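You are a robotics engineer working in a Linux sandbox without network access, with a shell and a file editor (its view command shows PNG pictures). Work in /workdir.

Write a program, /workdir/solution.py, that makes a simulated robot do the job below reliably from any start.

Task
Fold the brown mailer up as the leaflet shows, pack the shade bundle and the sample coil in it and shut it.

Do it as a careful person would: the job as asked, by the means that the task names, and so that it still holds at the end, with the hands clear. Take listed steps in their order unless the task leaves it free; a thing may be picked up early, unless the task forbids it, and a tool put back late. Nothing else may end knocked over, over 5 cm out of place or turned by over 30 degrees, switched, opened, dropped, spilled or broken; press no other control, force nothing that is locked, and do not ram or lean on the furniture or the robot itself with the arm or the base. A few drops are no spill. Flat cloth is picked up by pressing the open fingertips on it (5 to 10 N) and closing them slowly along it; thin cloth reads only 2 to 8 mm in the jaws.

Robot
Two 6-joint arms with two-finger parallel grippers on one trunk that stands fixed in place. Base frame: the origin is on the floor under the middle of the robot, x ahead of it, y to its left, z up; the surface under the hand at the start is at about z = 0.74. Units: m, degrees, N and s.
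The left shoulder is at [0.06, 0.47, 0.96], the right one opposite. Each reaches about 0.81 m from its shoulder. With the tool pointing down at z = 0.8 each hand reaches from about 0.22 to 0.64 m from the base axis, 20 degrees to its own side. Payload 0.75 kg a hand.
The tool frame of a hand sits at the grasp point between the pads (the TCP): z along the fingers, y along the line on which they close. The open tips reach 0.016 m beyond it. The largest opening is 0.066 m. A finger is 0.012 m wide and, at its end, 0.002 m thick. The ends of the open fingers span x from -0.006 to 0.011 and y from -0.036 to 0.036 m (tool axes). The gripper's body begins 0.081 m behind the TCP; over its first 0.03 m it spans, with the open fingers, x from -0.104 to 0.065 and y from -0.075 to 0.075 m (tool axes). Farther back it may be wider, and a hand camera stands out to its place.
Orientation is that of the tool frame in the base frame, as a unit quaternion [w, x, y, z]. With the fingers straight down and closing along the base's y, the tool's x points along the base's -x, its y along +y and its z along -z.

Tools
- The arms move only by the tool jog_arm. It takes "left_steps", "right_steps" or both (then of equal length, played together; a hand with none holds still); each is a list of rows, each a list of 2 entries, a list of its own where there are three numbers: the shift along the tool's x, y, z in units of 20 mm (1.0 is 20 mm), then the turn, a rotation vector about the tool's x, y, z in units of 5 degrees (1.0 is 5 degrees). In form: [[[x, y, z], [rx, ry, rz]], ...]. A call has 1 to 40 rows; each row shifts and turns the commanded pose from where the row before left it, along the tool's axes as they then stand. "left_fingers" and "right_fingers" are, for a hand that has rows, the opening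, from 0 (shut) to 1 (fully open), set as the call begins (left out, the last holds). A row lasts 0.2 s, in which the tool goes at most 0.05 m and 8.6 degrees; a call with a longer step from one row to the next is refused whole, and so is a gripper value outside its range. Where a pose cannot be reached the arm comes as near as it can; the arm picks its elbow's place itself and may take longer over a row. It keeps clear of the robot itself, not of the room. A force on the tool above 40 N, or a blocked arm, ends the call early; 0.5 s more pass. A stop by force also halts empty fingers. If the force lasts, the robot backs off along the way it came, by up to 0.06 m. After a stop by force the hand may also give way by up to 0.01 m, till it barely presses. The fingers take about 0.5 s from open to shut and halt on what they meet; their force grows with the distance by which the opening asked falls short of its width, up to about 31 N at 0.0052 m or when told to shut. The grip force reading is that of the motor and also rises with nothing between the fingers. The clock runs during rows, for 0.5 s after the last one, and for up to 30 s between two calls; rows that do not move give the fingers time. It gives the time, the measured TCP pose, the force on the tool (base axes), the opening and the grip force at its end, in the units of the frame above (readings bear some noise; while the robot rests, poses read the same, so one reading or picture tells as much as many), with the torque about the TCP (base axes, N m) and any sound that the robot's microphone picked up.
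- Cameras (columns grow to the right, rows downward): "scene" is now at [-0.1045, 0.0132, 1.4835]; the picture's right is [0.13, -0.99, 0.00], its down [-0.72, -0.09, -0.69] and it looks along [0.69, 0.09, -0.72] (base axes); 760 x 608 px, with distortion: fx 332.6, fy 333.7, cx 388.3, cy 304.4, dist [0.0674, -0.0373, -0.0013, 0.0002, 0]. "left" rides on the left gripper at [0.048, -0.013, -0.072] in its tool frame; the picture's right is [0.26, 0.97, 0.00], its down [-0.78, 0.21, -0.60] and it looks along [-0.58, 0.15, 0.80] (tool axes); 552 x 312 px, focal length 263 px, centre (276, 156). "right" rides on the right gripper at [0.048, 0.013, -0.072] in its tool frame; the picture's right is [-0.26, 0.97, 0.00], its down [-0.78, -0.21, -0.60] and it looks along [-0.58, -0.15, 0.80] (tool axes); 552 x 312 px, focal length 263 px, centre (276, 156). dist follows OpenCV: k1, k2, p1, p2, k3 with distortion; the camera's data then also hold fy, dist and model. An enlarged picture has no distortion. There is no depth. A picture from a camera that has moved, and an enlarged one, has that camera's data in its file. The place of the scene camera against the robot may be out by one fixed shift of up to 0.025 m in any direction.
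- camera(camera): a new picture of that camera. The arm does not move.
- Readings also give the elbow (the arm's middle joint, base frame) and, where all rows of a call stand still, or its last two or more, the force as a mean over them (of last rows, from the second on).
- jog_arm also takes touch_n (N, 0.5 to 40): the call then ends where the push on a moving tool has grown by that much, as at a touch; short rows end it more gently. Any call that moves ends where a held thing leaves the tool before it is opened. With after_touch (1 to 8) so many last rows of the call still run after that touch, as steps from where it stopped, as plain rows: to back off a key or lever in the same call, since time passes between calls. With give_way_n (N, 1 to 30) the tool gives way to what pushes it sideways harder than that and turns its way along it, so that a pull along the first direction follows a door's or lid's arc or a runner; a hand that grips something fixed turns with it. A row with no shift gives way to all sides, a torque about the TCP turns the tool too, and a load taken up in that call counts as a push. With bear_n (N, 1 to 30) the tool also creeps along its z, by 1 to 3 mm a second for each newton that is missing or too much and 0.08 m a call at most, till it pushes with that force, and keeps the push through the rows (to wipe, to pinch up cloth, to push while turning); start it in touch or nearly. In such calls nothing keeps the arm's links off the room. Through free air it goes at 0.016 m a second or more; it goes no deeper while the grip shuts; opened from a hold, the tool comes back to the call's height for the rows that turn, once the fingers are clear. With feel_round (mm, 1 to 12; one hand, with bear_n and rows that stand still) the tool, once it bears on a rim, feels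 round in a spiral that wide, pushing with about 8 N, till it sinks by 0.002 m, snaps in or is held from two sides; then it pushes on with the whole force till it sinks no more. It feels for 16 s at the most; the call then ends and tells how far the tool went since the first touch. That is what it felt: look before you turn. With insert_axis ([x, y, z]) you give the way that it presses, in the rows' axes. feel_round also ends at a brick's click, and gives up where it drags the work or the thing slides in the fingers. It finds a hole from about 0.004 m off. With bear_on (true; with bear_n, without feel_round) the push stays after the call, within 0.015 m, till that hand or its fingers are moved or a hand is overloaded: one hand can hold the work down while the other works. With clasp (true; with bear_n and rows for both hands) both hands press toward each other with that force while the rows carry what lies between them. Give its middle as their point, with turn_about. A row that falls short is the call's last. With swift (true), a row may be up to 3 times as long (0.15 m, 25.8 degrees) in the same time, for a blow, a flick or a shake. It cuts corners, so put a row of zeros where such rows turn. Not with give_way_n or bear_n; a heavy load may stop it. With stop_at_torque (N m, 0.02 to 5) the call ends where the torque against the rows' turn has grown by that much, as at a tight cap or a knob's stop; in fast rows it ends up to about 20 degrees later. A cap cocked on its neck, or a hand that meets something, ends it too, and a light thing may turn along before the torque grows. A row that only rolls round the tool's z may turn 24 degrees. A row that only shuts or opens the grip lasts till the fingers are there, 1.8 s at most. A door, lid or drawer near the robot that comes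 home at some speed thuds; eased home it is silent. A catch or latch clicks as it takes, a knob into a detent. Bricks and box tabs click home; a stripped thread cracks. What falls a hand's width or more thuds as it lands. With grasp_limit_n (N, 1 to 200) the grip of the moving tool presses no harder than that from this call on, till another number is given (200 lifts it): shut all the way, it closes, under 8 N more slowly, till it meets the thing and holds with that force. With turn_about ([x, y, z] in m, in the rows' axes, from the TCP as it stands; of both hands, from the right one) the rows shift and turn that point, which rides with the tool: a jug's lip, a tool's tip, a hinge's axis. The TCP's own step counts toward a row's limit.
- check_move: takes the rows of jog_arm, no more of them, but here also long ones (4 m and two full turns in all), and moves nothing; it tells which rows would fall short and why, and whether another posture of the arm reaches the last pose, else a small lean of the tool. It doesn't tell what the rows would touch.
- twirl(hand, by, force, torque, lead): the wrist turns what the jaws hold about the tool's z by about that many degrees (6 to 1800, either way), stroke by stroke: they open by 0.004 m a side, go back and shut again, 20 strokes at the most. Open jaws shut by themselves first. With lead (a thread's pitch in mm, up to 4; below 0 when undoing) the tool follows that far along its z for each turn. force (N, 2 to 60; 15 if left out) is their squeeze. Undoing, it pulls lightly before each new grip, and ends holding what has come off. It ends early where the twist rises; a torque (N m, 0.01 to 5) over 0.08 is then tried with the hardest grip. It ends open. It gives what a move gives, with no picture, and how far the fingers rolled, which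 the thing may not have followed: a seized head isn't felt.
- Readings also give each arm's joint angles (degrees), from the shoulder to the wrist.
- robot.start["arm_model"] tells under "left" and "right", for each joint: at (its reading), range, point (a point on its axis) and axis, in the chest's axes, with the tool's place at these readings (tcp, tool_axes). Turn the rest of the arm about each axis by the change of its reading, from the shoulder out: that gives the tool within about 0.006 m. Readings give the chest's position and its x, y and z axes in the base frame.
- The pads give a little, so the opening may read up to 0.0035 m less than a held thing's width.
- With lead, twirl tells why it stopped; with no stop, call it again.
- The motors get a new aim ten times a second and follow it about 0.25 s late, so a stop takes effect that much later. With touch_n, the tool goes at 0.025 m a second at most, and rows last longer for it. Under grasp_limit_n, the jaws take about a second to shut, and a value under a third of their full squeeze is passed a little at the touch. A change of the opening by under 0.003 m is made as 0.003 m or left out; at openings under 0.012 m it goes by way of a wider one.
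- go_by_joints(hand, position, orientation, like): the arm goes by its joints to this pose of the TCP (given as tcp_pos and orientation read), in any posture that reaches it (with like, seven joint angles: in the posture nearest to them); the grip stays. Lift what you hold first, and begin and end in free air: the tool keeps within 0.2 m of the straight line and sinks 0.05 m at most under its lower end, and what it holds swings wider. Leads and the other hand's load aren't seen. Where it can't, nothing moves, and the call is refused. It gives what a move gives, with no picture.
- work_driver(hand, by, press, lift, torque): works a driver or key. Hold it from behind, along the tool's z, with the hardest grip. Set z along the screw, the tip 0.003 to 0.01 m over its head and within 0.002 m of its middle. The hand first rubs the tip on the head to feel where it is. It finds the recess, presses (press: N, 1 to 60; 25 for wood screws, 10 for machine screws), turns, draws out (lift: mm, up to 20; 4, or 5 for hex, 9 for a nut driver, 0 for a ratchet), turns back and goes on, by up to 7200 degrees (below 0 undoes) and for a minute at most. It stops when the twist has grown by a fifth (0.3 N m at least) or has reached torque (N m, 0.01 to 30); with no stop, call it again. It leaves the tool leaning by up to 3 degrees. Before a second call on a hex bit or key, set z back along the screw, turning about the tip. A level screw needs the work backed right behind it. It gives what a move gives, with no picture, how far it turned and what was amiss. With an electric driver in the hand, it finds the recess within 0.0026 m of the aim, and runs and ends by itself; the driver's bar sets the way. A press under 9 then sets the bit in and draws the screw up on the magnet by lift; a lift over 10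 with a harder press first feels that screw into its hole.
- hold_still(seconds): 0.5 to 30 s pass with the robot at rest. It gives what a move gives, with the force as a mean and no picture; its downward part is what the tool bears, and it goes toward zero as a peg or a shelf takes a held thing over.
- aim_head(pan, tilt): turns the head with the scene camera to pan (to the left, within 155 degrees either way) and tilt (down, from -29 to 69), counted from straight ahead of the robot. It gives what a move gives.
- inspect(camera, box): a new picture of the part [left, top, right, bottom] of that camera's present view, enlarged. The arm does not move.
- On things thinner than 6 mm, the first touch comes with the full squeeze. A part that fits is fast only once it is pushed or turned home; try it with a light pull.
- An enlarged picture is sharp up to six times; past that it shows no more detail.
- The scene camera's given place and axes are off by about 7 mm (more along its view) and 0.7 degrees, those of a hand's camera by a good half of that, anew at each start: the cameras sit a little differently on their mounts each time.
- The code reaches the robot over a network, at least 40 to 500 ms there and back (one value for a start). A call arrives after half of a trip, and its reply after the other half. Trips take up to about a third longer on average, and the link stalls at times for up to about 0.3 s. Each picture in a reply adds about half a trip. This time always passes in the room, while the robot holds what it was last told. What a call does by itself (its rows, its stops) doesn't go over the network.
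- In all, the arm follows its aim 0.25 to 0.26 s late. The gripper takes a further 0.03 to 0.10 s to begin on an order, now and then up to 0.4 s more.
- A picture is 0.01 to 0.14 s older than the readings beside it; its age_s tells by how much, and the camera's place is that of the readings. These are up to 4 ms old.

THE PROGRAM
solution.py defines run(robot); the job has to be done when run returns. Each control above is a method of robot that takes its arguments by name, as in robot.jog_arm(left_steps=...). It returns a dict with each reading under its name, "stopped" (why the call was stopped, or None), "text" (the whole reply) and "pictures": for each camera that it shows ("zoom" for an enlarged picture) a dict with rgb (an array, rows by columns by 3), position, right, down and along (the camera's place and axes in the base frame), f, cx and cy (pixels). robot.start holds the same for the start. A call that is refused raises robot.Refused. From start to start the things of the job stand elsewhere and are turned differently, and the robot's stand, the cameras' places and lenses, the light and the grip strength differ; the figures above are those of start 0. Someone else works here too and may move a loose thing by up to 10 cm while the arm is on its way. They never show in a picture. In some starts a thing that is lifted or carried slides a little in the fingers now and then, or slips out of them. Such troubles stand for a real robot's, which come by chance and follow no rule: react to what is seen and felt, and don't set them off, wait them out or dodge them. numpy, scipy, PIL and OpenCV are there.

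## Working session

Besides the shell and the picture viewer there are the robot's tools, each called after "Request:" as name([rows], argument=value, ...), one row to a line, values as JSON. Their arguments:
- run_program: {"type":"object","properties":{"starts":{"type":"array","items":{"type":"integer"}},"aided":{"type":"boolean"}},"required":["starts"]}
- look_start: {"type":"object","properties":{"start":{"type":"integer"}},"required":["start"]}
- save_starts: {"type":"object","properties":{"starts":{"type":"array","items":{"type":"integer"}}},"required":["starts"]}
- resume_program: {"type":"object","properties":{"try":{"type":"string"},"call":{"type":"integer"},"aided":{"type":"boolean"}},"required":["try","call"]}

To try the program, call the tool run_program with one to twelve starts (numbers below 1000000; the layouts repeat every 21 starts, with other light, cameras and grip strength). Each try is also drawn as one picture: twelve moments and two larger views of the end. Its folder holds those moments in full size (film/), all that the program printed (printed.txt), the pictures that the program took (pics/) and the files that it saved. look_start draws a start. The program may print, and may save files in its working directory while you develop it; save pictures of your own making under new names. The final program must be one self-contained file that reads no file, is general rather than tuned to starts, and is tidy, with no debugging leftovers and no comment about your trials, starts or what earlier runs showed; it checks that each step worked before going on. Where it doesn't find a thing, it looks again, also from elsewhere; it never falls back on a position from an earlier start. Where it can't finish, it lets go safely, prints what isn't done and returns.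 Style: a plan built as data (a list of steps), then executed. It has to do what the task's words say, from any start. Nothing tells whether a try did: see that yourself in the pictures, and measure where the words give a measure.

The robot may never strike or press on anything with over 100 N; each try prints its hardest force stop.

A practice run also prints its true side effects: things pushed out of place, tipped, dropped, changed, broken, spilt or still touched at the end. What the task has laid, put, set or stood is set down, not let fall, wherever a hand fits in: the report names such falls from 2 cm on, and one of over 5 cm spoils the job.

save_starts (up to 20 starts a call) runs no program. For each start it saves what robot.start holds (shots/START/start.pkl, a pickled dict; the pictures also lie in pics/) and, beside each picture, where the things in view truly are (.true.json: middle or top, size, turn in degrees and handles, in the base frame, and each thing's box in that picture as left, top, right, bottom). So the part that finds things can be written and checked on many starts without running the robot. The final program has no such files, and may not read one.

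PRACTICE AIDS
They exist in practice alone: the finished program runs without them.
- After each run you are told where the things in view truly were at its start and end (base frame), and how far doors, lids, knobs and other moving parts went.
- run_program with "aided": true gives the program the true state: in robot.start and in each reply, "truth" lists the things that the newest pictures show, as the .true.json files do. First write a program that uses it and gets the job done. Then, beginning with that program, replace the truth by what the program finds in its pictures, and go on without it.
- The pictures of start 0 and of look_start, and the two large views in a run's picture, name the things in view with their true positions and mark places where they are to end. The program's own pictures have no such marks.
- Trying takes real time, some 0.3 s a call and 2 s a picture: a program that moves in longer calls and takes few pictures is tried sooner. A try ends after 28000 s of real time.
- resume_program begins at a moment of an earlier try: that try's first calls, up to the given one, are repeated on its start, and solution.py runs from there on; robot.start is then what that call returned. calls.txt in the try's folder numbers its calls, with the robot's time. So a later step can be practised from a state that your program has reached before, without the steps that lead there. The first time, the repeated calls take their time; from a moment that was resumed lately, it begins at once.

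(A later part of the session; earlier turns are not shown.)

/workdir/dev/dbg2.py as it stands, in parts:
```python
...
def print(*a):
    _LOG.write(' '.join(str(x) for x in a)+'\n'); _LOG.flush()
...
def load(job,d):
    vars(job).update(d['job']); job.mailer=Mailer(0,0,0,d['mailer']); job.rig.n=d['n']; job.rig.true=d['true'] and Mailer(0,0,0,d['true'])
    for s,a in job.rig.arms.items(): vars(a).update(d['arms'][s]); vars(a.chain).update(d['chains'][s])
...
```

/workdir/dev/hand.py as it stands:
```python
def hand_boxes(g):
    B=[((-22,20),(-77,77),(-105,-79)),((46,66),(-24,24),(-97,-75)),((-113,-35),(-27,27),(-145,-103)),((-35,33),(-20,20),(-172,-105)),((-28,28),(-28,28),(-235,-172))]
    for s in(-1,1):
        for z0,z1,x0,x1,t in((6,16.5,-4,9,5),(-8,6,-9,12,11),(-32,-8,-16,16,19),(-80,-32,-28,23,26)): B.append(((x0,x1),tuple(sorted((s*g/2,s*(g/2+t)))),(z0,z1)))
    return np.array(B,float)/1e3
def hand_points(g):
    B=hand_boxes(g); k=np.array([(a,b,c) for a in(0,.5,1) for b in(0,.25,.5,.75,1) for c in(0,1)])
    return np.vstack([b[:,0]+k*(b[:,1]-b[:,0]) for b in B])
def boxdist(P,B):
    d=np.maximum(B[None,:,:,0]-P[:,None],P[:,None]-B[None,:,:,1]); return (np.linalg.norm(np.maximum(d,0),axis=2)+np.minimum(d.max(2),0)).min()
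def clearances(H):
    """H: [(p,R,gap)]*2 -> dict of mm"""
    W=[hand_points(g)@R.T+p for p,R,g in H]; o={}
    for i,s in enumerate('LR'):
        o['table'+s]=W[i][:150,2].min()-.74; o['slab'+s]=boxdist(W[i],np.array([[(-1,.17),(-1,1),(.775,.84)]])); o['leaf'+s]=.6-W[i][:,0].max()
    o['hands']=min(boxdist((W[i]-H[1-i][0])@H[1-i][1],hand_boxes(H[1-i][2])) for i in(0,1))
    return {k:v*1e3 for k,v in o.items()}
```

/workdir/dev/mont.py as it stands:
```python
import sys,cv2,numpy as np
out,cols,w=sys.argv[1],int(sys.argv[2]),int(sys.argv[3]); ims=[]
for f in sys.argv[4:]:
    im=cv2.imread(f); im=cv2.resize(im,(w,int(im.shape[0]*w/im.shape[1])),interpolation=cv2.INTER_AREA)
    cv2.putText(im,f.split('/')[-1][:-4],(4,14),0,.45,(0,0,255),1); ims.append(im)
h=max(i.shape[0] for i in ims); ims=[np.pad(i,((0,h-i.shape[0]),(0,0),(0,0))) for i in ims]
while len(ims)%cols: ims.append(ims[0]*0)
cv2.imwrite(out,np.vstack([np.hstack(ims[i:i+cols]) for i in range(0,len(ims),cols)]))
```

```bash
cd /workdir; cat src/a_base.py src/b_arm.py src/c_model.py
```

```text
"""Folds the brown mailer as its leaflet shows, packs the shade bundle and the sample coil, and shuts it."""
import cv2
import numpy as np
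from scipy.optimize import least_squares
from scipy.spatial.transform import Rotation

TABLE = .74
UP = np.array([0, 0, 1.])
SIDES = ('left', 'right')


class Trouble(Exception):
    """A step did not go as planned."""


def unit(v):
    return np.asarray(v, float) / np.linalg.norm(v)


def turn(v):
    return Rotation.from_rotvec(v).as_matrix()


def rotvec(R):
    return Rotation.from_matrix(R).as_rotvec()


def sin(degrees):
    return np.sin(np.radians(degrees))


def cos(degrees):
    return np.cos(np.radians(degrees))


def wrap(degrees, period=360):
    return (degrees + period / 2) % period - period / 2


def tool(lean, tilt, face):
    """Tool axes for a hand that leans by tilt degrees toward the level direction lean, its camera side toward face."""
    z = -UP * cos(tilt) - unit([*lean[:2], 0]) * sin(tilt)
    y = unit(np.cross(z, face))
    return np.column_stack([np.cross(y, z), y, z])


# ---------------------------------------------------------------- arms

TIP = np.array([.003, 0, .0165])
JOINTS = [0, 1, 3, 4, 5, 6]
SAG = np.radians([0, 1.138, 1.081, 4.2, 2.7, 0])
FRICTION = np.radians([.247, .673, .40, .14, .1, .32])
STIFFNESS = np.array([80, 350, 270, 80, 80, 14.])
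STILL = [[0, 0, 0], [0, 0, 0]]


class Chain:
    """Kinematics of one arm, from the robot's arm model."""

    def __init__(self, start, side):
        model = start['arm_model'][side]
        chest, origin = np.array(start['chest axes']).T, np.array(start['chest position'])
        self.zero, self.limits = np.radians(model['at'])[JOINTS], np.radians(model['range'])[JOINTS]
        self.points = np.array(model['point'])[JOINTS] @ chest.T + origin
        self.axes = np.array([unit(chest @ model['axis'][j]) for j in JOINTS])
        self.tcp = chest @ model['tcp'] + origin
        self.tool = turn(rotvec(chest @ np.array(model['tool_axes']).T))

    def forward(self, q):
        """TCP, tool axes, and the joints' points and axes."""
        R, t, points, axes = np.eye(3), np.zeros(3), [], []
        for point, axis, step in zip(self.points, self.axes, turn(self.axes * (q - self.zero)[:, None])):
            points.append(R @ point + t)
            axes.append(R @ axis)
            R, t = R @ step, t + R @ (point - step @ point)
        return R @ self.tcp + t, R @ self.tool, np.array(points), np.array(axes)

    def inverse(self, p, R, q):
        """Joint angles near q for a TCP pose, or None."""
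        for _ in range(60):
            p1, R1, points, axes = self.forward(q)
            error = np.r_[p - p1, .2 * rotvec(R @ R1.T)]
            if np.linalg.norm(error) < 1e-4:
                return q
            J = np.r_[np.cross(axes, p1 - points).T, .2 * axes.T]
            step = np.linalg.solve(J.T @ J + 2e-5 * np.eye(6), J.T @ error)
            q = np.clip(q + step * min(1, .4 / np.abs(step).max()), *self.limits.T)
        return None

    def posture(self, p, R):
        """Joint angles for a TCP pose with the elbow up and the wrist bent down, or None."""
        for forearm, roll in ((0, 0), (0, 130), (0, -130), (100, 0), (100, -130), (-100, 130), (-100, 0)):
            q = self.inverse(p, R, np.radians([40, 25, 80, forearm, 60, roll]))
            if q is not None and q[4] > 0:
                return q
        return None

    def weight(self, q):
        p, R, points, axes = self.forward(q)
        torque = np.zeros(6)
        for centre, mass, n in ((points[2], .8, 2), (points[4], .6, 3), (p - R[:, 2] * .1, 1.2, 6)):
            torque[:n] -= mass * np.cross(axes[:n], centre - points[:n])[:, 2]
        return torque


class Arm:
    """Turns wanted fingertip poses and forces into rows, allowing for joint offsets, sag, friction and give."""

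    def __init__(self, start, side):
        self.side, self.chain = side, Chain(start, side)
        self.sign = 1 if side == 'left' else -1
        self.bias, self.point, self.opening = np.zeros(6), TIP, 1.
        self.read(start)
        self.rest(self.chain.forward(self.q - SAG * self.chain.weight(self.q))[:2])

    def read(self, reply):
        w, x, y, z = reply[self.side + '_orientation']
        self.reading = np.array(reply[self.side + '_tcp_pos']), Rotation.from_quat([x, y, z, w]).as_matrix()
        self.q = np.radians(reply[self.side + '_joint angles'])[JOINTS]
        self.force, self.gap = np.array(reply[self.side + '_ft_force']), reply[self.side + '_finger_gap']

    def rest(self, command):
        """Takes up planning from where the arm is, with the given pose as its standing command."""
        self.command, self.planned = command, self.q + self.bias
        self.push, self.give, self.drift = np.zeros(3), np.zeros(6), np.zeros(6)

    def corrected(self, reading, q, bias):
        """True TCP pose for a read one, given the joints' offsets."""
        p0, R0 = self.chain.forward(q)[:2]
        p1, R1 = self.chain.forward(q + bias)[:2]
        return reading[0] + p1 - p0, R1 @ R0.T @ reading[1]

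    @property
    def tip(self):
        p, R = self.corrected(self.reading, self.q, self.bias)
        return p + R @ self.point

    @property
    def aim(self):
        p, R = self.chain.forward(self.planned)[:2]
        return p + R @ self.point, R

    def finger(self, R, toward, gap):
        """Makes the fingertip that lies toward a direction the working point."""
        self.point = TIP + [0, np.sign(R[:, 1] @ toward) * gap / 2, 0]

    def row(self, q, push):
        p, R, points, axes = self.chain.forward(q)
        give = np.cross(axes, p + R @ self.point - points) @ push / STIFFNESS
        self.drift = np.clip(self.drift + (q + give - self.planned - self.give) / np.radians(.1), -1, 1)
        self.planned, self.push, self.give = q, push, give
        weight = self.chain.weight(q)
        friction = FRICTION * [1, max(.4, abs(weight[1] - give[1] * STIFFNESS[1] / 12)), 1, 1, 1, 1]
        p, R = self.chain.forward(q - self.bias - SAG * weight + friction * self.drift + give)[:2]
        (p0, R0), self.command = self.command, (p, R)
        return [(R0.T @ (p - p0) / .02).tolist(), (np.degrees(rotvec(R0.T @ R)) / 5).tolist()]

    def length(self, p, R, push, step):
        """Rows that a straight move takes."""
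        p0, R0 = self.aim
        return max(np.linalg.norm(p - p0) / step, np.linalg.norm(rotvec(R0.T @ R)) / np.radians(5),
                   np.linalg.norm(push - self.push) / 4)

    def line(self, p, R, push, count):
        (p0, R0), push0, rows = self.aim, self.push, []
        for k in np.arange(1, count + 1) / count:
            Rk = R0 @ turn(rotvec(R0.T @ R) * k)
            q = self.chain.inverse(p0 + (p - p0) * k - Rk @ self.point, Rk, self.planned)
            if q is None or np.abs(q - self.planned).max() > .4:
                raise Trouble(f'the {self.side} arm cannot follow its path')
            rows.append(self.row(q, push0 + (push - push0) * k))
        return rows

    def swing(self, p, R):
        """Rows that bring the hand to a pose by its joints, never lower than the ends of the move."""
        goal, start = self.chain.posture(p - R @ self.point, R), self.planned
        if goal is None:
            raise Trouble(f'the {self.side} arm cannot reach its place')
        floor, poses = min(p[2], self.aim[0][2]), []
        for k in np.linspace(0, 1, 81)[1:]:
            q = start + (goal - start) * k
            pk, Rk = self.chain.forward(q)[:2]
            lifted = self.chain.inverse(pk + UP * max(0, floor - (pk + Rk @ self.point)[2]), Rk, q)
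            poses.append(q if lifted is None else lifted)
        rows = []
        for q, after in zip(poses, poses[1:] + [None]):
            (p0, R0), (p1, R1) = self.chain.forward(self.planned)[:2], self.chain.forward(q if after is None else after)[:2]
            if after is None or np.linalg.norm(p1 - p0) > .03 or np.linalg.norm(rotvec(R0.T @ R1)) > np.radians(7):
                rows.append(self.row(q, np.zeros(3)))
        return rows


class Rig:
    """Both arms. A waypoint is (fingertip place, tool axes) or (fingertip place, tool axes, force to exert)."""

    def __init__(self, robot):
        self.robot, self.heard = robot, ''
        self.arms = {side: Arm(robot.start, side) for side in SIDES}

    def call(self, name, **arguments):
        try:
            reply = getattr(self.robot, name)(**arguments)
        except self.robot.Refused as refusal:
            raise Trouble(f'{name} was refused: {refusal}')
        if 'left_tcp_pos' in reply:
            for arm in self.arms.values():
                arm.read(reply)
        self.heard += reply['text']
        return reply

    def play(self, rows, grip):
        count = max(len(r) for r in rows.values())
        for first in range(0, count, 40):
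            arguments = {}
            for arm, own in rows.items():
                arm.opening = grip.get(arm, arm.opening)
                arguments[arm.side + '_steps'] = (own + [STILL] * (count - len(own)))[first:first + 40]
                if arm in grip:
                    arguments[arm.side + '_fingers'] = float(arm.opening)
            stopped = self.call('jog_arm', **arguments)['stopped']
            if stopped:
                for arm in rows:
                    arm.rest(arm.reading)
                raise Trouble(f'a move was stopped: {stopped}')

    def plan(self, make, grip):
        """Plays the rows that make() gives; if they cannot be made, the arms' plans stay as they were."""
        before = [(arm, dict(vars(arm))) for arm in self.arms.values()]
        try:
            rows = make()
        except Trouble:
            for arm, state in before:
                vars(arm).update(state)
            raise
        self.play(rows, grip or {})

    def move(self, ways, step=.02, grip=None, pause=0):
        """Leads one arm or both, in time with each other, along straight lines through their waypoints."""
        def make():
            rows = {arm: [] for arm in ways}
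            for points in zip(*ways.values()):
                points = [(np.asarray(w[0], float), w[1], np.asarray(w[2] if len(w) > 2 else (0, 0, 0), float)) for w in points]
                count = int(max(arm.length(*w, step) for arm, w in zip(ways, points))) + 1
                for arm, w in zip(ways, points):
                    rows[arm] += arm.line(*w, count)
            return {arm: own + [STILL] * pause for arm, own in rows.items()}
        self.plan(make, grip)

    def swing(self, poses, grip=None):
        self.plan(lambda: {arm: arm.swing(np.asarray(p, float), R) for arm, (p, R) in poses.items()}, grip)

    def anchor(self, arm):
        """Sends the planned command as an absolute pose, so that later rows start from a known one."""
        p, R = arm.command
        x, y, z, w = Rotation.from_matrix(R).as_quat().tolist()
        self.call('go_by_joints', hand=arm.side, position=p.tolist(), orientation=[w, x, y, z],
                  like=np.degrees(np.insert(arm.q, 2, 0)).tolist())

    def grip(self, openings):
        self.play({arm: [STILL] * 4 for arm in openings}, openings)


# ---------------------------------------------------------------- the mailer

CARD = .0028


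def mirrored(half):
    return half + [(-x, y) for x, y in half[::-1]]


def panel_table():
    """Panels of the flat blank in mm: name -> (parent, point on the crease, outward direction, outline)."""
    ear = [(90, 54), (133, 54.3), (137, 58.5), (137, 91.5), (112.5, 106.3), (90, 107.5)]
    wing = [(82.2, 112.5), (88, 113.5), (97, 116.5), (106, 122), (116, 131), (124, 141.5), (131.7, 154), (131.7, 185.5), (82.2, 203)]
    panels = {
        'base': (None, None, None, mirrored([(93.3, -51.5), (93.3, 51.5)])),
        'front': ('base', (0, -51.5), (0, -1), mirrored([(4, -99), (9, -103), (10.5, -108.7), (90, -108.7), (90, -51.5)])),
        'back': ('base', (0, 51.5), (0, 1), mirrored([(90, 51.5), (90, 110.3)])),
        'lid': ('back', (0, 110.3), (0, 1), mirrored([(82.2, 110.3), (82.2, 210)])),
        'tuck': ('lid', (0, 210), (0, 1), mirrored([(77.5, 210), (77.5, 243), (75, 253), (70, 259), (63, 262.5), (57, 263.5)]))}
    for s, side in ((-1, 'left'), (1, 'right')):
        for name, parent, x, outline in (
                ('front ear', 'front', 90, [(x, -y) for x, y in ear]),
                ('back ear', 'back', 90, ear),
                ('wing', 'lid', 82.2, wing),
                ('outer', 'base', 93.3, [(93.3, -52.3), (152.3, -52.3), (152.3, 52.3), (93.3, 52.3)]),
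                ('top', side + ' outer', 152.3, [(152.3, -48.5), (159.1, -48.5), (159.1, 48.5), (152.3, 48.5)]),
                ('inner', side + ' top', 159.1, [(159.1, -48.5), (215.6, -45.7), (215.6, 45.7), (159.1, 48.5)])):
            panels[side + ' ' + name] = (parent, (s * x, 0), (s, 0), [(s * x, y) for x, y in outline])
    return panels


PANELS = panel_table()


class Mailer:
    """Place (x, y, yaw in degrees) and crease angles of the mailer."""

    def __init__(self, x, y, yaw, angles=()):
        self.state = {'x': x, 'y': y, 'yaw': yaw, **{name: 0. for name in PANELS if name != 'base'}, **dict(angles)}

    def changed(self, changes):
        return Mailer(0, 0, 0, {**self.state, **changes})

    def __getitem__(self, name):
        return self.state[name]

    @property
    def axes(self):
        return turn(UP * np.radians(self.state['yaw']))

    def at(self, x, y, z=0):
        """Base-frame point for mailer coordinates in mm, z counted from the table."""
        return np.array([self.state['x'], self.state['y'], TABLE]) + self.axes @ np.array([x, y, z]) / 1e3

    def way(self, x, y, z=0):
        """Base-frame vector for one in the mailer's axes."""
        return self.axes @ np.array([x, y, z], float)

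    def frames(self):
        """Rotation and shift that carry each panel's flat coordinates (m, from the card's middle) to the base frame."""
        out = {'base': (self.axes, self.at(0, 0) + UP * CARD / 2)}
        for name, (parent, point, way, _) in PANELS.items():
            if parent:
                R, t = out[parent]
                fold = turn(np.array([way[1], -way[0], 0]) * np.radians(self.state[name]))
                point = np.array([*point, 0]) / 1e3
                out[name] = (R @ fold, t + R @ (point - fold @ point))
        return out
```

```bash
cd /workdir; cat src/e_job.py src/f_steps.py dev/x.py dev/dbg2.py dev/mk.py
```

```text
# ---------------------------------------------------------------- the job

WORK_X = .36


class Job:
    """The robot together with what it knows of the mailer."""

    def __init__(self, robot):
        self.rig = Rig(robot)
        self.left, self.right = (self.rig.arms[side] for side in SIDES)
        self.mailer, self.mounts = None, None

    def toward(self, way):
        """The arm on the side to which a direction points, then the other one."""
        return (self.left, self.right) if way[1] > 0 else (self.right, self.left)

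    def park(self, *arms):
        self.rig.swing({arm: ((.33, .33 * arm.sign, .97), tool((0, arm.sign), 10, (0, -arm.sign, 0)))
                        for arm in arms or (self.left, self.right)})

    def shoot(self, arm):
        return HandShot(arm, self.rig.call('camera', camera=arm.side)['pictures'][arm.side])


# ---------------------------------------------------------------- steps

# Fingertip place, lean, tilt and camera side of the left hand for its pictures of the blank; the right hand mirrors them.
VIEWPOINTS = [((.36, .05, .88), (0, 1), 0, (-1, 0, 0)), ((.36, .02, .81), (0, 1), 10, (0, -1, 0)),
              ((.37, .04, .81), (0, 1), 10, (1, 0, 0)), ((.33, .04, .81), (0, 1), 10, (0, 1, 0)),
              ((.37, .04, .80), (0, 1), 42, (0, -1, 0)), ((.33, .12, .81), (1, 1), 30, (-1, 0, 0))]


def calibrate(job):
    shots = []
    for arm in (job.left, job.right):
        mirror = np.array([1, arm.sign, 1])
        for place, lean, tilt, face in VIEWPOINTS:
            job.rig.swing({arm: (place * mirror, tool(lean * mirror[:2], tilt, face * mirror))}, {arm: 1})
            job.rig.grip({arm: 1})
            shots.append(job.shoot(arm))
        job.park(arm)
    job.shots = shots
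    job.mailer, job.mounts, misses = fit_hands(shots, job.mailer, job.doubt)
    print('cal', len(misses), np.percentile(misses, [50, 90]), [np.degrees(job.mounts[s][0]) for s in SIDES])
    for arm in (job.left, job.right):
        arm.planned = arm.planned + job.mounts[arm.side][0] - arm.bias
        arm.bias = job.mounts[arm.side][0]


def between(a, b, share, pivot=(0, 45)):
    """The mailer a share of the way from place a to place b, turning about a point of its own."""
    yaw = a['yaw'] + share * wrap(b['yaw'] - a['yaw'])
    place = a.at(*pivot) + share * (b.at(*pivot) - a.at(*pivot)) - turn(UP * np.radians(yaw)) @ [*pivot, 0] / 1e3
    return a.changed({'x': place[0], 'y': place[1], 'yaw': yaw})


def slide_blank(job, goal):
    """Presses both shut hands on the flat blank and slides it as far toward the goal as they reach."""
    spots = np.array([(x, y, 0) for x in range(-195, 196, 15) for y in range(-85, 240, 15)
                      if abs(y) < 30 or abs(x) < 62 or abs(x) < 76 and y < 190], float)
    path = [between(job.mailer, goal, share) for share in np.linspace(0, 1, 13)]
    places = np.array([m.at(0, 0) + spots @ m.axes.T / 1e3 for m in path])
    fine = [(places[..., 0] > .27) & (np.linalg.norm(places[..., :2] - [.06, .47 * s], axis=2) < .57)
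            & (places[..., 1] * s > -.05) for s in (1, -1)]
    apart = places[:, :, None] - places[:, None]
    pairs = fine[0][:, :, None] & fine[1][:, None] & (apart[..., 1] > .12) & (np.linalg.norm(apart, axis=3) > .16)
    reach = np.cumprod(pairs, 0).sum(0)
    if reach.max() < 2:
        raise Trouble('the blank is out of reach')
    offcentre = np.linalg.norm(spots - [0, 45, 0], axis=1) ** 2
    stance = np.minimum(np.linalg.norm(apart[0], axis=2), .24) - (offcentre[:, None] + offcentre) / 1e6
    best = np.unravel_index(np.argmax(reach + 20 * stance * (reach > 1)), reach.shape)
    ways, above = {}, {}
    for arm, spot in zip((job.left, job.right), best):
        R, track = tool((0, arm.sign), 15, (0, -arm.sign, 0)), places[:reach[best], spot] + UP * .004
        drag = [(p, R, 2.5 * unit(p - before + 1e-6) - 5 * UP) for before, p in zip(track, track[1:])]
        arm.point, above[arm] = TIP, (track[0] + UP * .06, R)
        ways[arm] = [(track[0] + UP * .01, R), (track[0], R, -5 * UP), *drag, (track[-1] + UP * .005, R), (track[-1] + UP * .08, R)]
    job.rig.swing(above, {job.left: 0, job.right: 0})
    job.rig.move(ways, step=.012)
    job.mailer = path[reach[best] - 1]


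def lay_crosswise(job):
    side = 1 if abs(wrap(job.mailer['yaw'])) <= 91 else -1
    goal = Mailer(WORK_X, -.045 * side, 90 - 90 * side)
    for _ in range(4):
        slide_blank(job, goal)
        job.park()
        job.look()
        if abs(wrap(goal['yaw'] - job.mailer['yaw'])) < 6 and np.linalg.norm(goal.at(0, 45) - job.mailer.at(0, 45)) < .012:
            return


def press(job, arm, spot, R, force):
    """Sets shut fingertips on a spot of the mailer and leaves them pressing there."""
    arm.point = TIP
    job.rig.swing({arm: (spot + UP * .1, R)}, {arm: 0})
    job.rig.move({arm: [(spot + UP * .01, R), (spot, R), (spot, R, force)]}, step=.015)


def withdraw(job, *arms):
    """Takes the force off and draws the hands back along their fingers, then upward."""
    ways = {}
    for arm in arms:
        p, R = arm.aim
        ways[arm] = [(p, R), (p - R[:, 2] * .03, R), (p - R[:, 2] * .05 + UP * max(.02, TABLE + .09 - p[2]), R)]
    job.rig.move(ways)


def hold_front(job):
    m=job.mailer; holder,worker=job.toward(m.way(0,1))
    press(job,holder,m.at(-25*holder.sign,20,3),tool(m.way(0,1),42,m.way(0,-1)),m.way(0,-5,-22))
def trial(job,tilt,pre,top=40,x=-25,follow=0,tan=2,step=.012):
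    m=job.mailer=job.rig.true or job.mailer; holder,arm=job.toward(m.way(0,1)); x*=holder.sign; out=m.way(0,-1); r=.0572; hinge=m.at(x,-51.5,0)
    R=tool(out,tilt,m.way(-holder.sign,0)); arm.finger(R,out,.066)
    e=hinge+out*r
    job.rig.swing({arm:(e+out*.012+UP*.06,R)},{arm:1})
    job.rig.move({arm:[(e+out*.01+UP*.01,R),(e+out*.008,R),(e+out*.008,R,-UP*4)]},step=.015)
    job.rig.move({arm:[(e+out*.003,R,-UP*4-out*2),(e,R,-UP*4-out*3),(e,R,-UP*2-out*pre)]},step=.004)
    way=[]
    for t in range(10,top+1,10):
        R=tool(out,tilt-t*follow,m.way(-holder.sign,0))
        u=out*cos(t)+UP*sin(t); n=-out*sin(t)+UP*cos(t); way.append((hinge+u*r,R,-u*pre+n*tan))
    job.rig.move({arm:way},step=step)
    job.rig.move({arm:[(arm.aim[0]+out*.03,R)]})
    withdraw(job,arm)
def probe(job,tilt,pre,x=-25,roll=0,tan=0,side=0,down=4):
    m=job.mailer=job.rig.true or job.mailer; holder,arm=job.toward(m.way(0,1)); x*=holder.sign; out=m.way(0,-1); r=.0572; hinge=m.at(x,-51.5,0)
    R=turn(UP*np.radians(roll))@turn(out*np.radians(side))@tool(out,tilt,m.way(-holder.sign,0)); arm.finger(R,out,.066)
    e=hinge+out*r
    job.rig.swing({arm:(e+out*.012+UP*.03,R)},{arm:1})
    job.rig.move({arm:[(e+out*.01+UP*.01,R),(e+out*.008,R),(e+out*.008,R,-UP*down),(e+out*.003,R,-UP*down-out*2),(e,R,-UP*down-out*3),(e,R,-UP*2-out*pre)]},step=.008)
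    def st():
        m=job.rig.true; t=(arm.tip-m.at(0,0))@m.axes*1e3; return '(%.1f %.1f w%.1f)'%(t[1],t[2],57.2*sin(m['front']))
    o=st()
    for t in (2,4,7,10,13):
        u=out*cos(t)+UP*sin(t); n=-out*sin(t)+UP*cos(t); job.rig.move({arm:[(hinge+u*r,R,-u*pre+n*(tan+t*.1))]},step=.01); o+=st()
        if t>5 and job.rig.true['front']<.3: break
    else:
        job.rig.call('hold_still',seconds=3); o+=st()
    print(o)
    job.rig.move({arm:[(arm.aim[0]+out*.02,R)]})
import pickle,base64,traceback,copy
np.set_printoptions(precision=1,suppress=True,linewidth=200)
_LOG=globals().get('LOGFILE') or open('log.txt','w')
def print(*a):
    _LOG.write(' '.join(str(x) for x in a)+'\n'); _LOG.flush()
NAMES={'front':'front wall','back':'back wall','lid':'lid','tuck':'tuck flap'}; SHORT={'front':'F','back':'B','lid':'Lid','tuck':'T'}
for _s in SIDES:
    for _a,_b,_k in(('front ear','front ear','fe'),('back ear','back ear','be'),('outer','outer wall','o'),('top','wall top','t'),('inner','inner wall','i'),('wing','lid wing','w')):
        NAMES[_s+' '+_a]=_s+' '+_b; SHORT[_s+' '+_a]=_s[0].upper()+_k
def true_mailer(r,m):
    T={t['name']:t for t in r.get('truth',[])}; m=m or Mailer(0,0,0); c={}
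    for k,n in NAMES.items():
        if 'brown mailer '+n in T: c[k]=T['brown mailer '+n]['now']
    if 'brown mailer' in T:
        b=T['brown mailer']; c.update(x=b['centre'][0],y=b['centre'][1],yaw=b['yaw'],tilt=b['tilt'])
        if 'brown mailer right outer wall' in T and 'brown mailer left outer wall' in T:
            d=np.subtract(T['brown mailer right outer wall']['pivot'],T['brown mailer left outer wall']['pivot']); c['yaw']=np.degrees(np.arctan2(d[1],d[0]))
    return m.changed(c)
def show(m): return 'M(%.0f,%.0f,%.1f%s) '%(m['x']*1e3,m['y']*1e3,m['yaw'],' t%.0f'%m['tilt'] if m.state.get('tilt') else '')+' '.join('%s=%.0f'%(k,m[n]) for n,k in SHORT.items() if abs(m[n])>.9)
REC=[]
_call=Rig.call
def call(self,name,**k):
    r=_call(self,name,**k); self.n=getattr(self,'n',0)+1; self.last=r
    self.true=true_mailer(r,getattr(self,'true',None)) if 'truth' in r else getattr(self,'true',None)
    if name=='jog_arm':
        for a in self.arms.values():
            rr=k.get(a.side+'_steps')
            if rr: REC.append((self.n,a.side,a.planned-a.bias,a.q,a.drift,a.chain.weight(a.planned),a.push,sum(x==STILL for x in rr),len(rr),a.force,a.chain.inverse(*a.command,a.q)))
    snd=[l for l in r['text'].split('\n') if l and not l.startswith(('left_','right_','time_s','chest','head pan','taken','left joints','right joints','stops so far')) and 'times; it has' not in l]
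    if snd and name not in('camera','inspect'): print('  [%d]'%self.n,' | '.join(snd)[:200])
    if name=='jog_arm' and getattr(self,'verbose',0):
        m=self.true or self.job.mailer; o=''
        for a in self.arms.values():
            if a.side+'_steps' in k: o+='%s %s e%s F%s '%(a.side[0],((a.tip-m.at(0,0))@m.axes*1e3).round().astype(int),((a.tip-a.aim[0])@m.axes*1e3).round().astype(int),(a.force@m.axes).round().astype(int))
        print('[%d]'%self.n,' '.join(o.split()),show(m))
    return r
Rig.call=call
_move=Rig.move
def move(self,ways,step=.02,grip=None,pause=0):
    if getattr(self,'verbose',0)<2: return _move(self,ways,step,grip,pause)
    for i in range(min(len(w) for w in ways.values())): _move(self,{a:[w[i]] for a,w in ways.items()},step,grip if i==0 else None)
Rig.move=move
def snap(job,w=150,at=(0,20,30)):
    c=job.scene; u,v=project(c,job.mailer.at(*at)[None])[0]
    return job.rig.call('inspect',camera='scene',box=[int(u-w/2),int(v-w*.4),int(u+w/2),int(v+w*.4)])
class AidedJob(Job):
    doubt=.0005
    def look(self):
        self.scene=self.rig.call('camera',camera='scene')['pictures']['scene'] if not hasattr(self,'scene') else self.scene
        if self.mailer: snap(self,230)
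        self.mailer=self.rig.true; print('[%d] look'%self.rig.n,show(self.mailer))
def begin(job):
    job.park(); job.rig.anchor(job.left); job.rig.anchor(job.right); job.rig.call('aim_head',pan=0,tilt=55); job.look()
def save(job,i):
    robot=job.rig.robot; job.rig.robot=None; shots=job.__dict__.pop('shots',None); last=job.rig.__dict__.pop('last',None)
    if shots: pickle.dump([(s.arm.side,s.picture.camera,s.reading,s.q) for s in shots],open('shots.pkl','wb'))
    plain=lambda o,skip:{k:v for k,v in vars(o).items() if k not in skip}
    d=dict(job=plain(job,('rig','left','right','mailer')),mailer=job.mailer and job.mailer.state,true=job.rig.true and job.rig.true.state,n=job.rig.n,arms={s:plain(a,('chain',)) for s,a in job.rig.arms.items()},chains={s:vars(a.chain) for s,a in job.rig.arms.items()})
    d['job']={k:({**v,'rgb':None} if k=='scene' else v) for k,v in d['job'].items()}
    pickle.dump(d,open('state_%s.pkl'%i,'wb')); job.rig.robot=robot
def load(job,d):
    vars(job).update(d['job']); job.mailer=Mailer(0,0,0,d['mailer']); job.rig.n=d['n']; job.rig.true=d['true'] and Mailer(0,0,0,d['true'])
    for s,a in job.rig.arms.items(): vars(a).update(d['arms'][s]); vars(a.chain).update(d['chains'][s])
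def run(robot):
    job=AidedJob(robot); job.rig.job=job; job.rig.n=0; job.rig.true=None
    if STATE: load(job,pickle.loads(base64.b64decode(STATE)))
    try:
        for s in STEPS:
            job.rig.verbose=s.count('!'); s=s.strip('!'); print('==',s); eval(s if '(' in s else s+'(job)',{**globals(),'job':job}); save(job,job.rig.n); print('   saved',job.rig.n)
    except Exception: print(traceback.format_exc()[-700:])
    pickle.dump(REC,open('rec.pkl','wb'))
    if not hasattr(robot,'fake'): robot.aim_head(pan=150,tilt=0); robot.camera(camera='scene')
"""mk.py [RUN:CALL] step step ... -> solution.py (dev build)"""
import sys,glob,base64,os
a=sys.argv[1:]; state=''
if ':' in a[0] and a[0][0].isdigit():
    r,n=a.pop(0).split(':'); d=glob.glob('/workdir/runs/%03d_*'%int(r.split('_')[0]) if '_' not in r else '/workdir/runs/'+r)[0]; state=base64.b64encode(open('%s/state_%s.pkl'%(d,n),'rb').read()).decode(); print('resume',d[9:],n)
s=''.join(open(f).read() for f in sorted(glob.glob('/workdir/src/[a-f]_*.py')))+open('/workdir/dev/dbg2.py').read()
if os.path.exists('/workdir/dev/x.py'): s+=open('/workdir/dev/x.py').read()
open('/workdir/solution.py','w').write(s+'\nSTEPS=%r\nSTATE=%r\n'%(a,state))
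```

```bash
cd /workdir; cat src/d_see.py; cat dev/fake.py; ls runs pics | head -120
```

```text
# ---------------------------------------------------------------- seeing


def project(camera, points):
    d = points - camera['position']
    z = np.maximum(d @ camera['along'], .01)
    x, y = d @ camera['right'] / z, d @ camera['down'] / z
    if 'dist' in camera:
        k1, k2, p1, p2, k3 = camera['dist']
        r = np.minimum(x * x + y * y, 2.5)
        s = 1 + r * (k1 + r * (k2 + r * k3))
        x, y = x * s + 2 * p1 * x * y + p2 * (r + 2 * x * x), y * s + p1 * (r + 2 * y * y) + 2 * p2 * x * y
    return np.stack([camera['cx'] + camera['f'] * x, camera['cy'] + camera.get('fy', camera['f']) * y], -1)


def moved(camera, position, R):
    """The camera at another place, turned by R."""
    return {**camera, 'position': position, **{k: R @ camera[k] for k in ('right', 'down', 'along')}}


def sample(image, uv):
    uv = uv.astype(np.float32)
    return cv2.remap(image, uv[..., 0], uv[..., 1], cv2.INTER_LINEAR)


def find_edges(inside, clear, points, normals, reach):
    """Strength and place of the steepest fall of the image inside along each normal, within reach pixels."""
    k = np.arange(-reach - 3, reach + 4)
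    uv = points[:, None] + normals[:, None] * k[None, :, None]
    v, ok = sample(inside, uv), sample(clear, uv) > .99
    fall = (v[:, :-6] + v[:, 1:-5] + v[:, 2:-4] - v[:, 4:-2] - v[:, 5:-1] - v[:, 6:]) / 3 * (ok[:, :-6] & ok[:, 6:])
    rows, best = np.arange(len(points)), np.argmax(fall * (1 - .4 * np.abs(k[3:-3]) / reach), 1)
    middle = np.clip(best, 1, 2 * reach - 1)
    a, b, c = (fall[rows, middle + j] for j in (-1, 0, 1))
    offset = middle - reach + np.clip((c - a) / (2 * (2 * b - a - c) + 1e-6), -1, 1)
    return fall[rows, best], points + normals * offset[:, None]


class Picture:
    """A picture with its camera, how warm its colours are, and where the robot's dark parts do not hide the view."""

    def __init__(self, camera):
        self.camera = camera
        self.rgb = cv2.GaussianBlur(camera['rgb'].astype(np.float32), (0, 0), .8) + 3
        self.warm = np.log(self.rgb[..., 0] / self.rgb[..., 2])
        light = self.rgb.max(2)
        self.light = light / np.percentile(light, 75)
        dark = (self.light < .58) & (self.warm < np.percentile(self.warm[self.light > .7], 10) + .35)
        dark = cv2.morphologyEx(dark.astype(np.uint8), cv2.MORPH_OPEN, np.ones((7, 7)))
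        self.clear = 1 - cv2.dilate(dark, np.ones((5, 5))).astype(np.float32)


def rim_points(spacing):
    """For each panel its corners, points along its rim, and steps of 1 mm outward from those."""
    rims = {}
    for name, (_, _, _, outline) in PANELS.items():
        corners = np.array(outline, float)
        sign = np.sign(np.sum(corners[:, 0] * np.roll(corners[:, 1], -1) - corners[:, 1] * np.roll(corners[:, 0], -1)))
        points, outward = [], []
        for a, b in zip(corners, np.roll(corners, -1, 0)):
            n = int(round(np.linalg.norm(b - a) / spacing))
            points += [a + (b - a) * (k + .5) / n for k in range(n)]
            outward += [sign * unit([b[1] - a[1], a[0] - b[0]])] * n
        rims[name] = [np.pad(np.array(v), ((0, 0), (0, 1))) / 1e3 for v in (corners, points, outward)]
    return rims


RIMS = rim_points(5)


def faces(mailer, eye):
    """Corners of each panel, all rim points, and points 1 mm outside those, on the faces that look toward eye."""
    corners, points, beyond = [], [], []
    for name, (R, t) in mailer.frames().items():
        c, p, n = RIMS[name]
        t = t + R[:, 2] * CARD / 2 * np.sign((eye - t - R @ c[0]) @ R[:, 2])
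        corners.append(c @ R.T + t)
        points.append(p @ R.T + t)
        beyond.append((p + n) @ R.T + t)
    return corners, np.vstack(points), np.vstack(beyond)


def silhouette(corners, camera):
    mask = np.zeros(camera['rgb'].shape[:2], np.uint8)
    for c in corners:
        cv2.fillPoly(mask, [np.round(np.clip(project(camera, c), -3e3, 3e3) * 8).astype(np.int32)], 1, shift=3)
    return mask


def match_outline(mailer, picture, camera, reach):
    """Which rim points of the mailer have an edge from card to table near them, where it is, and its normal."""
    corners, points, beyond = faces(mailer, camera['position'])
    uv = project(camera, points)
    normals = project(camera, beyond) - uv
    normals /= np.linalg.norm(normals, axis=1)[:, None] + 1e-9
    outer = ~sample(silhouette(corners, camera), uv[:, None] + normals[:, None] * np.array([[2.5], [5]])).any(1)
    strength, found = find_edges(picture.warm, picture.clear, uv, normals, reach)
    good = outer & (strength > .2) & ((points - camera['position']) @ camera['along'] > .03)
    return good, found[good], normals[good]


def finger_rim():
    """Points on the outline of the open fingertips in tool axes, steps along it, and its sense."""
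    a, b, k = np.array([8.2, 33.2, 16.6]), np.array([-1.9, 33, 16.4]), np.linspace(.15, .85, 6)[:, None]
    ways = np.array([[-.19, -.47, 1], b - a, [-.36, .1, -1]])
    points = np.vstack([a - (1 - k) * 12 * ways[0], a + k * ways[1], b + k * 12 * ways[2]]) / 1e3
    steps = np.repeat([unit(w) / 1e3 for w in ways], 6, 0)
    return np.vstack([points * [1, -1, 1], points]), np.vstack([steps * [1, -1, 1], steps]), np.repeat([1, -1], 18)[:, None]


def finger_shift(picture, reading):
    """By how much the open fingertips seem shifted in a hand camera's picture, in tool axes."""
    points, steps, sense = finger_rim()
    dark, shift = np.clip((.75 - picture.light) / .4, 0, 1), np.zeros(3)

    def seen(change):
        return project(picture.camera, (points + change) @ reading[1].T + reading[0])
    for reach in (30, 20, 12, 8, 5, 3, 3):
        normals = (seen(shift + steps) - seen(shift))[:, ::-1] * [1, -1] * sense
        normals /= np.linalg.norm(normals, axis=1)[:, None]
        strength, found = find_edges(dark, np.ones_like(dark), seen(shift), normals, reach)
        shift = least_squares(lambda s: np.r_[((seen(s) - found) * normals).sum(1)[strength > .3], s / .01],
                              shift, loss='cauchy', f_scale=reach / 3, x_scale=.001).x
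    return shift


class HandShot:
    """A hand camera's picture with the arm's readings at that time."""

    def __init__(self, arm, camera):
        self.arm, self.picture, self.reading, self.q = arm, Picture(camera), arm.reading, arm.q

    def camera(self, bias, shift, tilt):
        """The camera's true place, given the joints' offsets and the shift and tilt of its mount."""
        (p0, R0), (p, R) = self.reading, self.arm.corrected(self.reading, self.q, bias)
        camera, change = self.picture.camera, R @ turn(tilt) @ R0.T
        return moved(camera, p + R @ TIP + change @ (camera['position'] - p0 - R0 @ (TIP + shift)), change)


def fit_hands(shots, blank, doubt):
    """Finds the flat blank's place and each arm's joint offsets and camera mount from the hands' pictures of it."""
    shift = {side: np.median([finger_shift(s.picture, s.reading) for s in shots if s.arm.side == side], 0) for side in SIDES}
    spread = np.r_[doubt, doubt, 150 * doubt, np.tile(np.radians([1, 1, 1.5, 2, 2, 3.5, .4, .4, .4]), 2)]

    def unpack(x):
        own = dict(zip(SIDES, (x * spread)[3:].reshape(2, 9)))
        place = {k: blank[k] + d for k, d in zip(('x', 'y', 'yaw'), x * spread)}
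        return blank.changed(place), {side: (own[side][:6], shift[side], own[side][6:]) for side in SIDES}

    def misses(x):
        mailer, hands = unpack(x)
        points = faces(mailer, UP * 2)[1]
        return np.concatenate([((project(s.camera(*hands[s.arm.side]), points[good]) - found) * normals).sum(1)
                               for s, (good, found, normals) in zip(shots, matches)])
    x = np.zeros(len(spread))
    for reach in (60, 45, 30, 20, 12, 8, 5, 4):
        mailer, hands = unpack(x)
        matches = [match_outline(mailer, s.picture, s.camera(*hands[s.arm.side]), reach) for s in shots]
        x = robust_fit(misses, x, reach / 4, reach)
    return *unpack(x), np.abs(misses(x))


def robust_fit(misses, x, scale, prior, rounds=2):
    """Gauss-Newton steps on misses(x) that heed misses far over scale little; prior draws x toward zero."""
    for _ in range(rounds):
        r = misses(x)
        J = np.column_stack([(misses(x + d) - r) / 1e-3 for d in np.eye(len(x)) * 1e-3])
        for _ in range(4):
            weight = 1 / (1 + (r / scale) ** 2)
            step = -np.linalg.solve(J.T * weight @ J + prior ** 2 * np.eye(len(x)), J.T * weight @ r + prior ** 2 * x)
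            x, r = x + step, r + J @ step
    return x


"""runs solution.py (dev build) on a kinematic stand-in; prints clearances per step. args: start [state changes as python dict]"""
import sys,os,pickle
os.makedirs('/tmp/fake',exist_ok=True); os.chdir('/tmp/fake'); LOGFILE=sys.stdout
exec(compile(open('/workdir/solution.py').read(),'solution.py','exec')); exec(open('/workdir/dev/hand.py').read())
S=pickle.load(open('/workdir/shots/%s/start.pkl'%sys.argv[1],'rb'))
class Fake:
    fake=1; start=S
    class Refused(Exception): pass
    def __getattr__(self,n): return lambda **k:{'text':'','stopped':None,'pictures':{'scene':S['pictures']['scene']}}
TR={}; MIN={}
_row=Arm.row
def row(self,q,push):
    r=_row(self,q,push); TR.setdefault(self.side,[]).append(q)
    if np.linalg.norm(r[0])>2.5 or np.linalg.norm(r[1])>1.72: print('LONG ROW',self.side,r)
    return r
Arm.row=row
def play(self,rows,grip):
    for a,g in grip.items(): a.opening=g; a.gap=g*.066
    self.n+=1
    for i in range(max(len(r) for r in rows.values())):
        Q={s:(TR[s][min(i,len(TR[s])-1)] if TR.get(s) else a.planned) for s,a in self.arms.items()}
        c=clearances([(*a.chain.forward(Q[s])[:2],a.opening*66) for s,a in self.arms.items()])
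        for s,a in self.arms.items():
            c['J5'+s[0]]=np.degrees(Q[s][4]); m=np.degrees(np.minimum(Q[s]-a.chain.limits[:,0],a.chain.limits[:,1]-Q[s])); c['lim%d'%(m.argmin()+1)+s[0]]=m.min()
        for k,v in c.items():
            if v<MIN.get(k,(1e9,))[0]: MIN[k]=(v,self.n)
    for a in self.arms.values(): a.q=a.planned-a.bias; a.reading=a.chain.forward(a.q)[:2]
    TR.clear()
Rig.play=play
def save(job,i):
    print('   ',' '.join('%s=%.0f@%d'%(k,*v) for k,v in sorted(MIN.items()) if v[0]<(40 if k=='hands' else 25))); MIN.clear()
def look(self):
    if self.mailer is None:
        import glob,json; T=json.load(open(glob.glob('/workdir/shots/%s/**/*scene.true.json'%sys.argv[1],recursive=True)[0]))['things']; self.mailer=true_mailer({'truth':T},None)
    self.scene=S['pictures']['scene']
AidedJob.look=look; Job.shoot=lambda s,a:None; snap=lambda *a,**k:None
fit_hands=lambda shots,m,d:(m,{s:(np.zeros(6),)*3 for s in SIDES},[0])
def assume(job,**k): job.mailer=job.mailer.changed({n.replace('_',' '):v for n,v in k.items()})
run(Fake())
pics:
m.png
rect.png

runs:
002_start0
003_start2
004_start2
005_start2
005_start5
006_start2
007_start2
008_start2
009_start9
010_start9
011_start9
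012_start7
013_start9
014_start2
015_start2
016_start9
017_start9
018_start9
019_start9
020_start9
021_start9
022_start2
022_start9
023_start9
024_start9
025_start9
026_start9
027_start9
028_start9
029_start12
029_start2
029_start5
030_start2
031_start2
032_start2
033_start2
034_start12
034_start2
034_start5
035_start2
036_start2
```

View /workdir/start0/pics/000_scene.png

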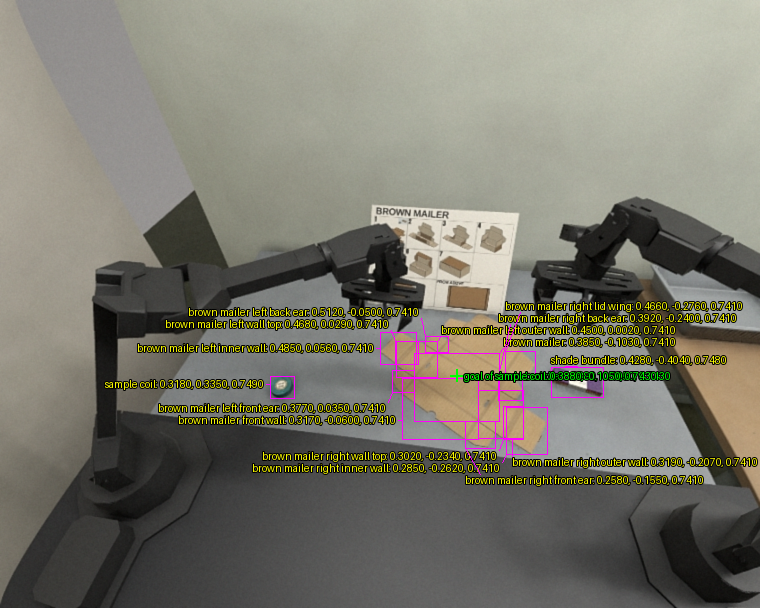

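```bash
cd /workdir; ls runs/002_start0/pics runs/003_start2/pics runs/004_start2/pics | head -60; cat shots/2/pics/*scene.true.json 2>/dev/null | python3 -c "
import json,sys
d=json.load(sys.stdin)
for t in d['things']: print(json.dumps(t)[:420])
" | head -30
```

```text
runs/002_start0/pics:
000_left.json
000_left.png
000_right.json
000_right.png
000_scene.json
000_scene.png
003_scene.json
003_scene.png
004_zoom.json
004_zoom.png
005_zoom.json
005_zoom.png
006_zoom.json
006_zoom.png
007_zoom.json
007_zoom.png
008_zoom.json
008_zoom.png

runs/003_start2/pics:
000_left.json
000_left.png
000_right.json
000_right.png
000_scene.json
000_scene.png

runs/004_start2/pics:
000_left.json
000_left.png
000_right.json
000_right.png
000_scene.json
000_scene.png
031_zoom.json
031_zoom.png
034_zoom.json
034_zoom.png
037_zoom.json
037_zoom.png
040_zoom.json
040_zoom.png
{"name": "brown mailer", "centre": [0.341, -0.035, 0.741], "size": [0.186, 0.103, 0.003], "yaw": -90.0, "tilt": 0, "foot_top_z": [0.74, 0.743], "box": [386, 385, 476, 439]}
{"name": "shade bundle", "centre": [0.622, -0.321, 0.748], "size": [0.11, 0.041, 0.017], "yaw": -50.0, "tilt": 0, "foot_top_z": [0.74, 0.757], "box": [526, 310, 566, 341]}
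{"name": "brown mailer inside", "top": [0.345, -0.035, 0.743], "size": [0.142, 0.076], "yaw": -90.0}
{"name": "sample coil", "centre": [0.448, 0.323, 0.749], "size": [0.054, 0.054, 0.018], "yaw": 30.0, "tilt": 0, "foot_top_z": [0.74, 0.758], "box": [273, 341, 297, 363]}
{"name": "brown mailer right inner wall", "centre": [0.342, -0.223, 0.741], "handles": [[0.342, -0.244, 0.741]], "moves": "turns", "axis": [-1.0, 0.0, 0.0], "pivot": [0.342, -0.194, 0.741], "now": -0.0, "shut_open": [90.0, 0.0], "box": [504, 399, 538, 445]}
{"name": "brown mailer right wall top", "centre": [0.342, -0.191, 0.741], "moves": "turns", "axis": [-1.0, 0.0, 0.0], "pivot": [0.342, -0.187, 0.741], "now": -0.0, "shut_open": [90.0, 0.0], "box": [502, 398, 509, 442]}
{"name": "brown mailer right outer wall", "centre": [0.342, -0.158, 0.741], "moves": "turns", "axis": [-1.0, 0.0, 0.0], "pivot": [0.342, -0.128, 0.741], "now": -0.0, "shut_open": [90.0, 0.0], "box": [474, 394, 506, 443]}
{"name": "brown mailer right back ear", "centre": [0.421, -0.147, 0.741], "handles": [[0.417, -0.164, 0.741]], "moves": "turns", "axis": [-1.0, 0.0, 0.0], "pivot": [0.423, -0.125, 0.741], "now": 0.0, "shut_open": [90.0, 0.0], "box": [472, 373, 494, 396]}
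{"name": "brown mailer left wall top", "centre": [0.341, 0.121, 0.741], "moves": "turns", "axis": [1.0, 0.0, 0.0], "pivot": [0.341, 0.117, 0.741], "now": -0.0, "shut_open": [90.0, 0.0], "box": [355, 382, 366, 423]}
{"name": "brown mailer right front ear", "centre": [0.262, -0.147, 0.741], "handles": [[0.266, -0.164, 0.741]], "moves": "turns", "axis": [-1.0, 0.0, 0.0], "pivot": [0.26, -0.125, 0.741], "now": -0.0, "shut_open": [90.0, 0.0], "box": [475, 440, 500, 468]}
{"name": "brown mailer left inner wall", "centre": [0.341, 0.153, 0.741], "handles": [[0.341, 0.174, 0.741]], "moves": "turns", "axis": [1.0, 0.0, 0.0], "pivot": [0.341, 0.124, 0.741], "now": -0.0, "shut_open": [90.0, 0.0], "box": [329, 381, 363, 422]}
{"name": "brown mailer left outer wall", "centre": [0.341, 0.088, 0.741], "moves": "turns", "axis": [1.0, 0.0, 0.0], "pivot": [0.341, 0.058, 0.741], "now": -0.0, "shut_open": [90.0, 0.0], "box": [358, 381, 392, 428]}
{"name": "brown mailer left front ear", "centre": [0.262, 0.077, 0.741], "handles": [[0.265, 0.094, 0.741]], "moves": "turns", "axis": [1.0, 0.0, 0.0], "pivot": [0.26, 0.055, 0.741], "now": -0.0, "shut_open": [90.0, 0.0], "box": [362, 426, 387, 455]}
{"name": "brown mailer left back ear", "centre": [0.421, 0.078, 0.741], "handles": [[0.417, 0.095, 0.741]], "moves": "turns", "axis": [1.0, 0.0, 0.0], "pivot": [0.423, 0.055, 0.741], "now": 0.0, "shut_open": [90.0, 0.0], "box": [373, 363, 396, 384]}
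{"name": "brown mailer right lid wing", "centre": [0.502, -0.138, 0.741], "handles": [[0.513, -0.159, 0.741]], "moves": "turns", "axis": [-1.0, 0.0, 0.0], "pivot": [0.5, -0.117, 0.741], "now": 0.0, "shut_open": [90.0, 0.0], "box": [468, 341, 489, 371]}
{"name": "brown mailer back wall", "centre": [0.423, -0.035, 0.741], "moves": "turns", "axis": [0.0, -1.0, 0.0], "pivot": [0.393, -0.035, 0.741], "now": -0.0, "shut_open": [90.0, 0.0], "box": [393, 363, 473, 394]}
```

```bash
cd /workdir; python3 dev/mont.py /tmp/m.png 2 760 runs/002_start0/pics/00[4-7]_zoom.png
```

```text
(no output)
```

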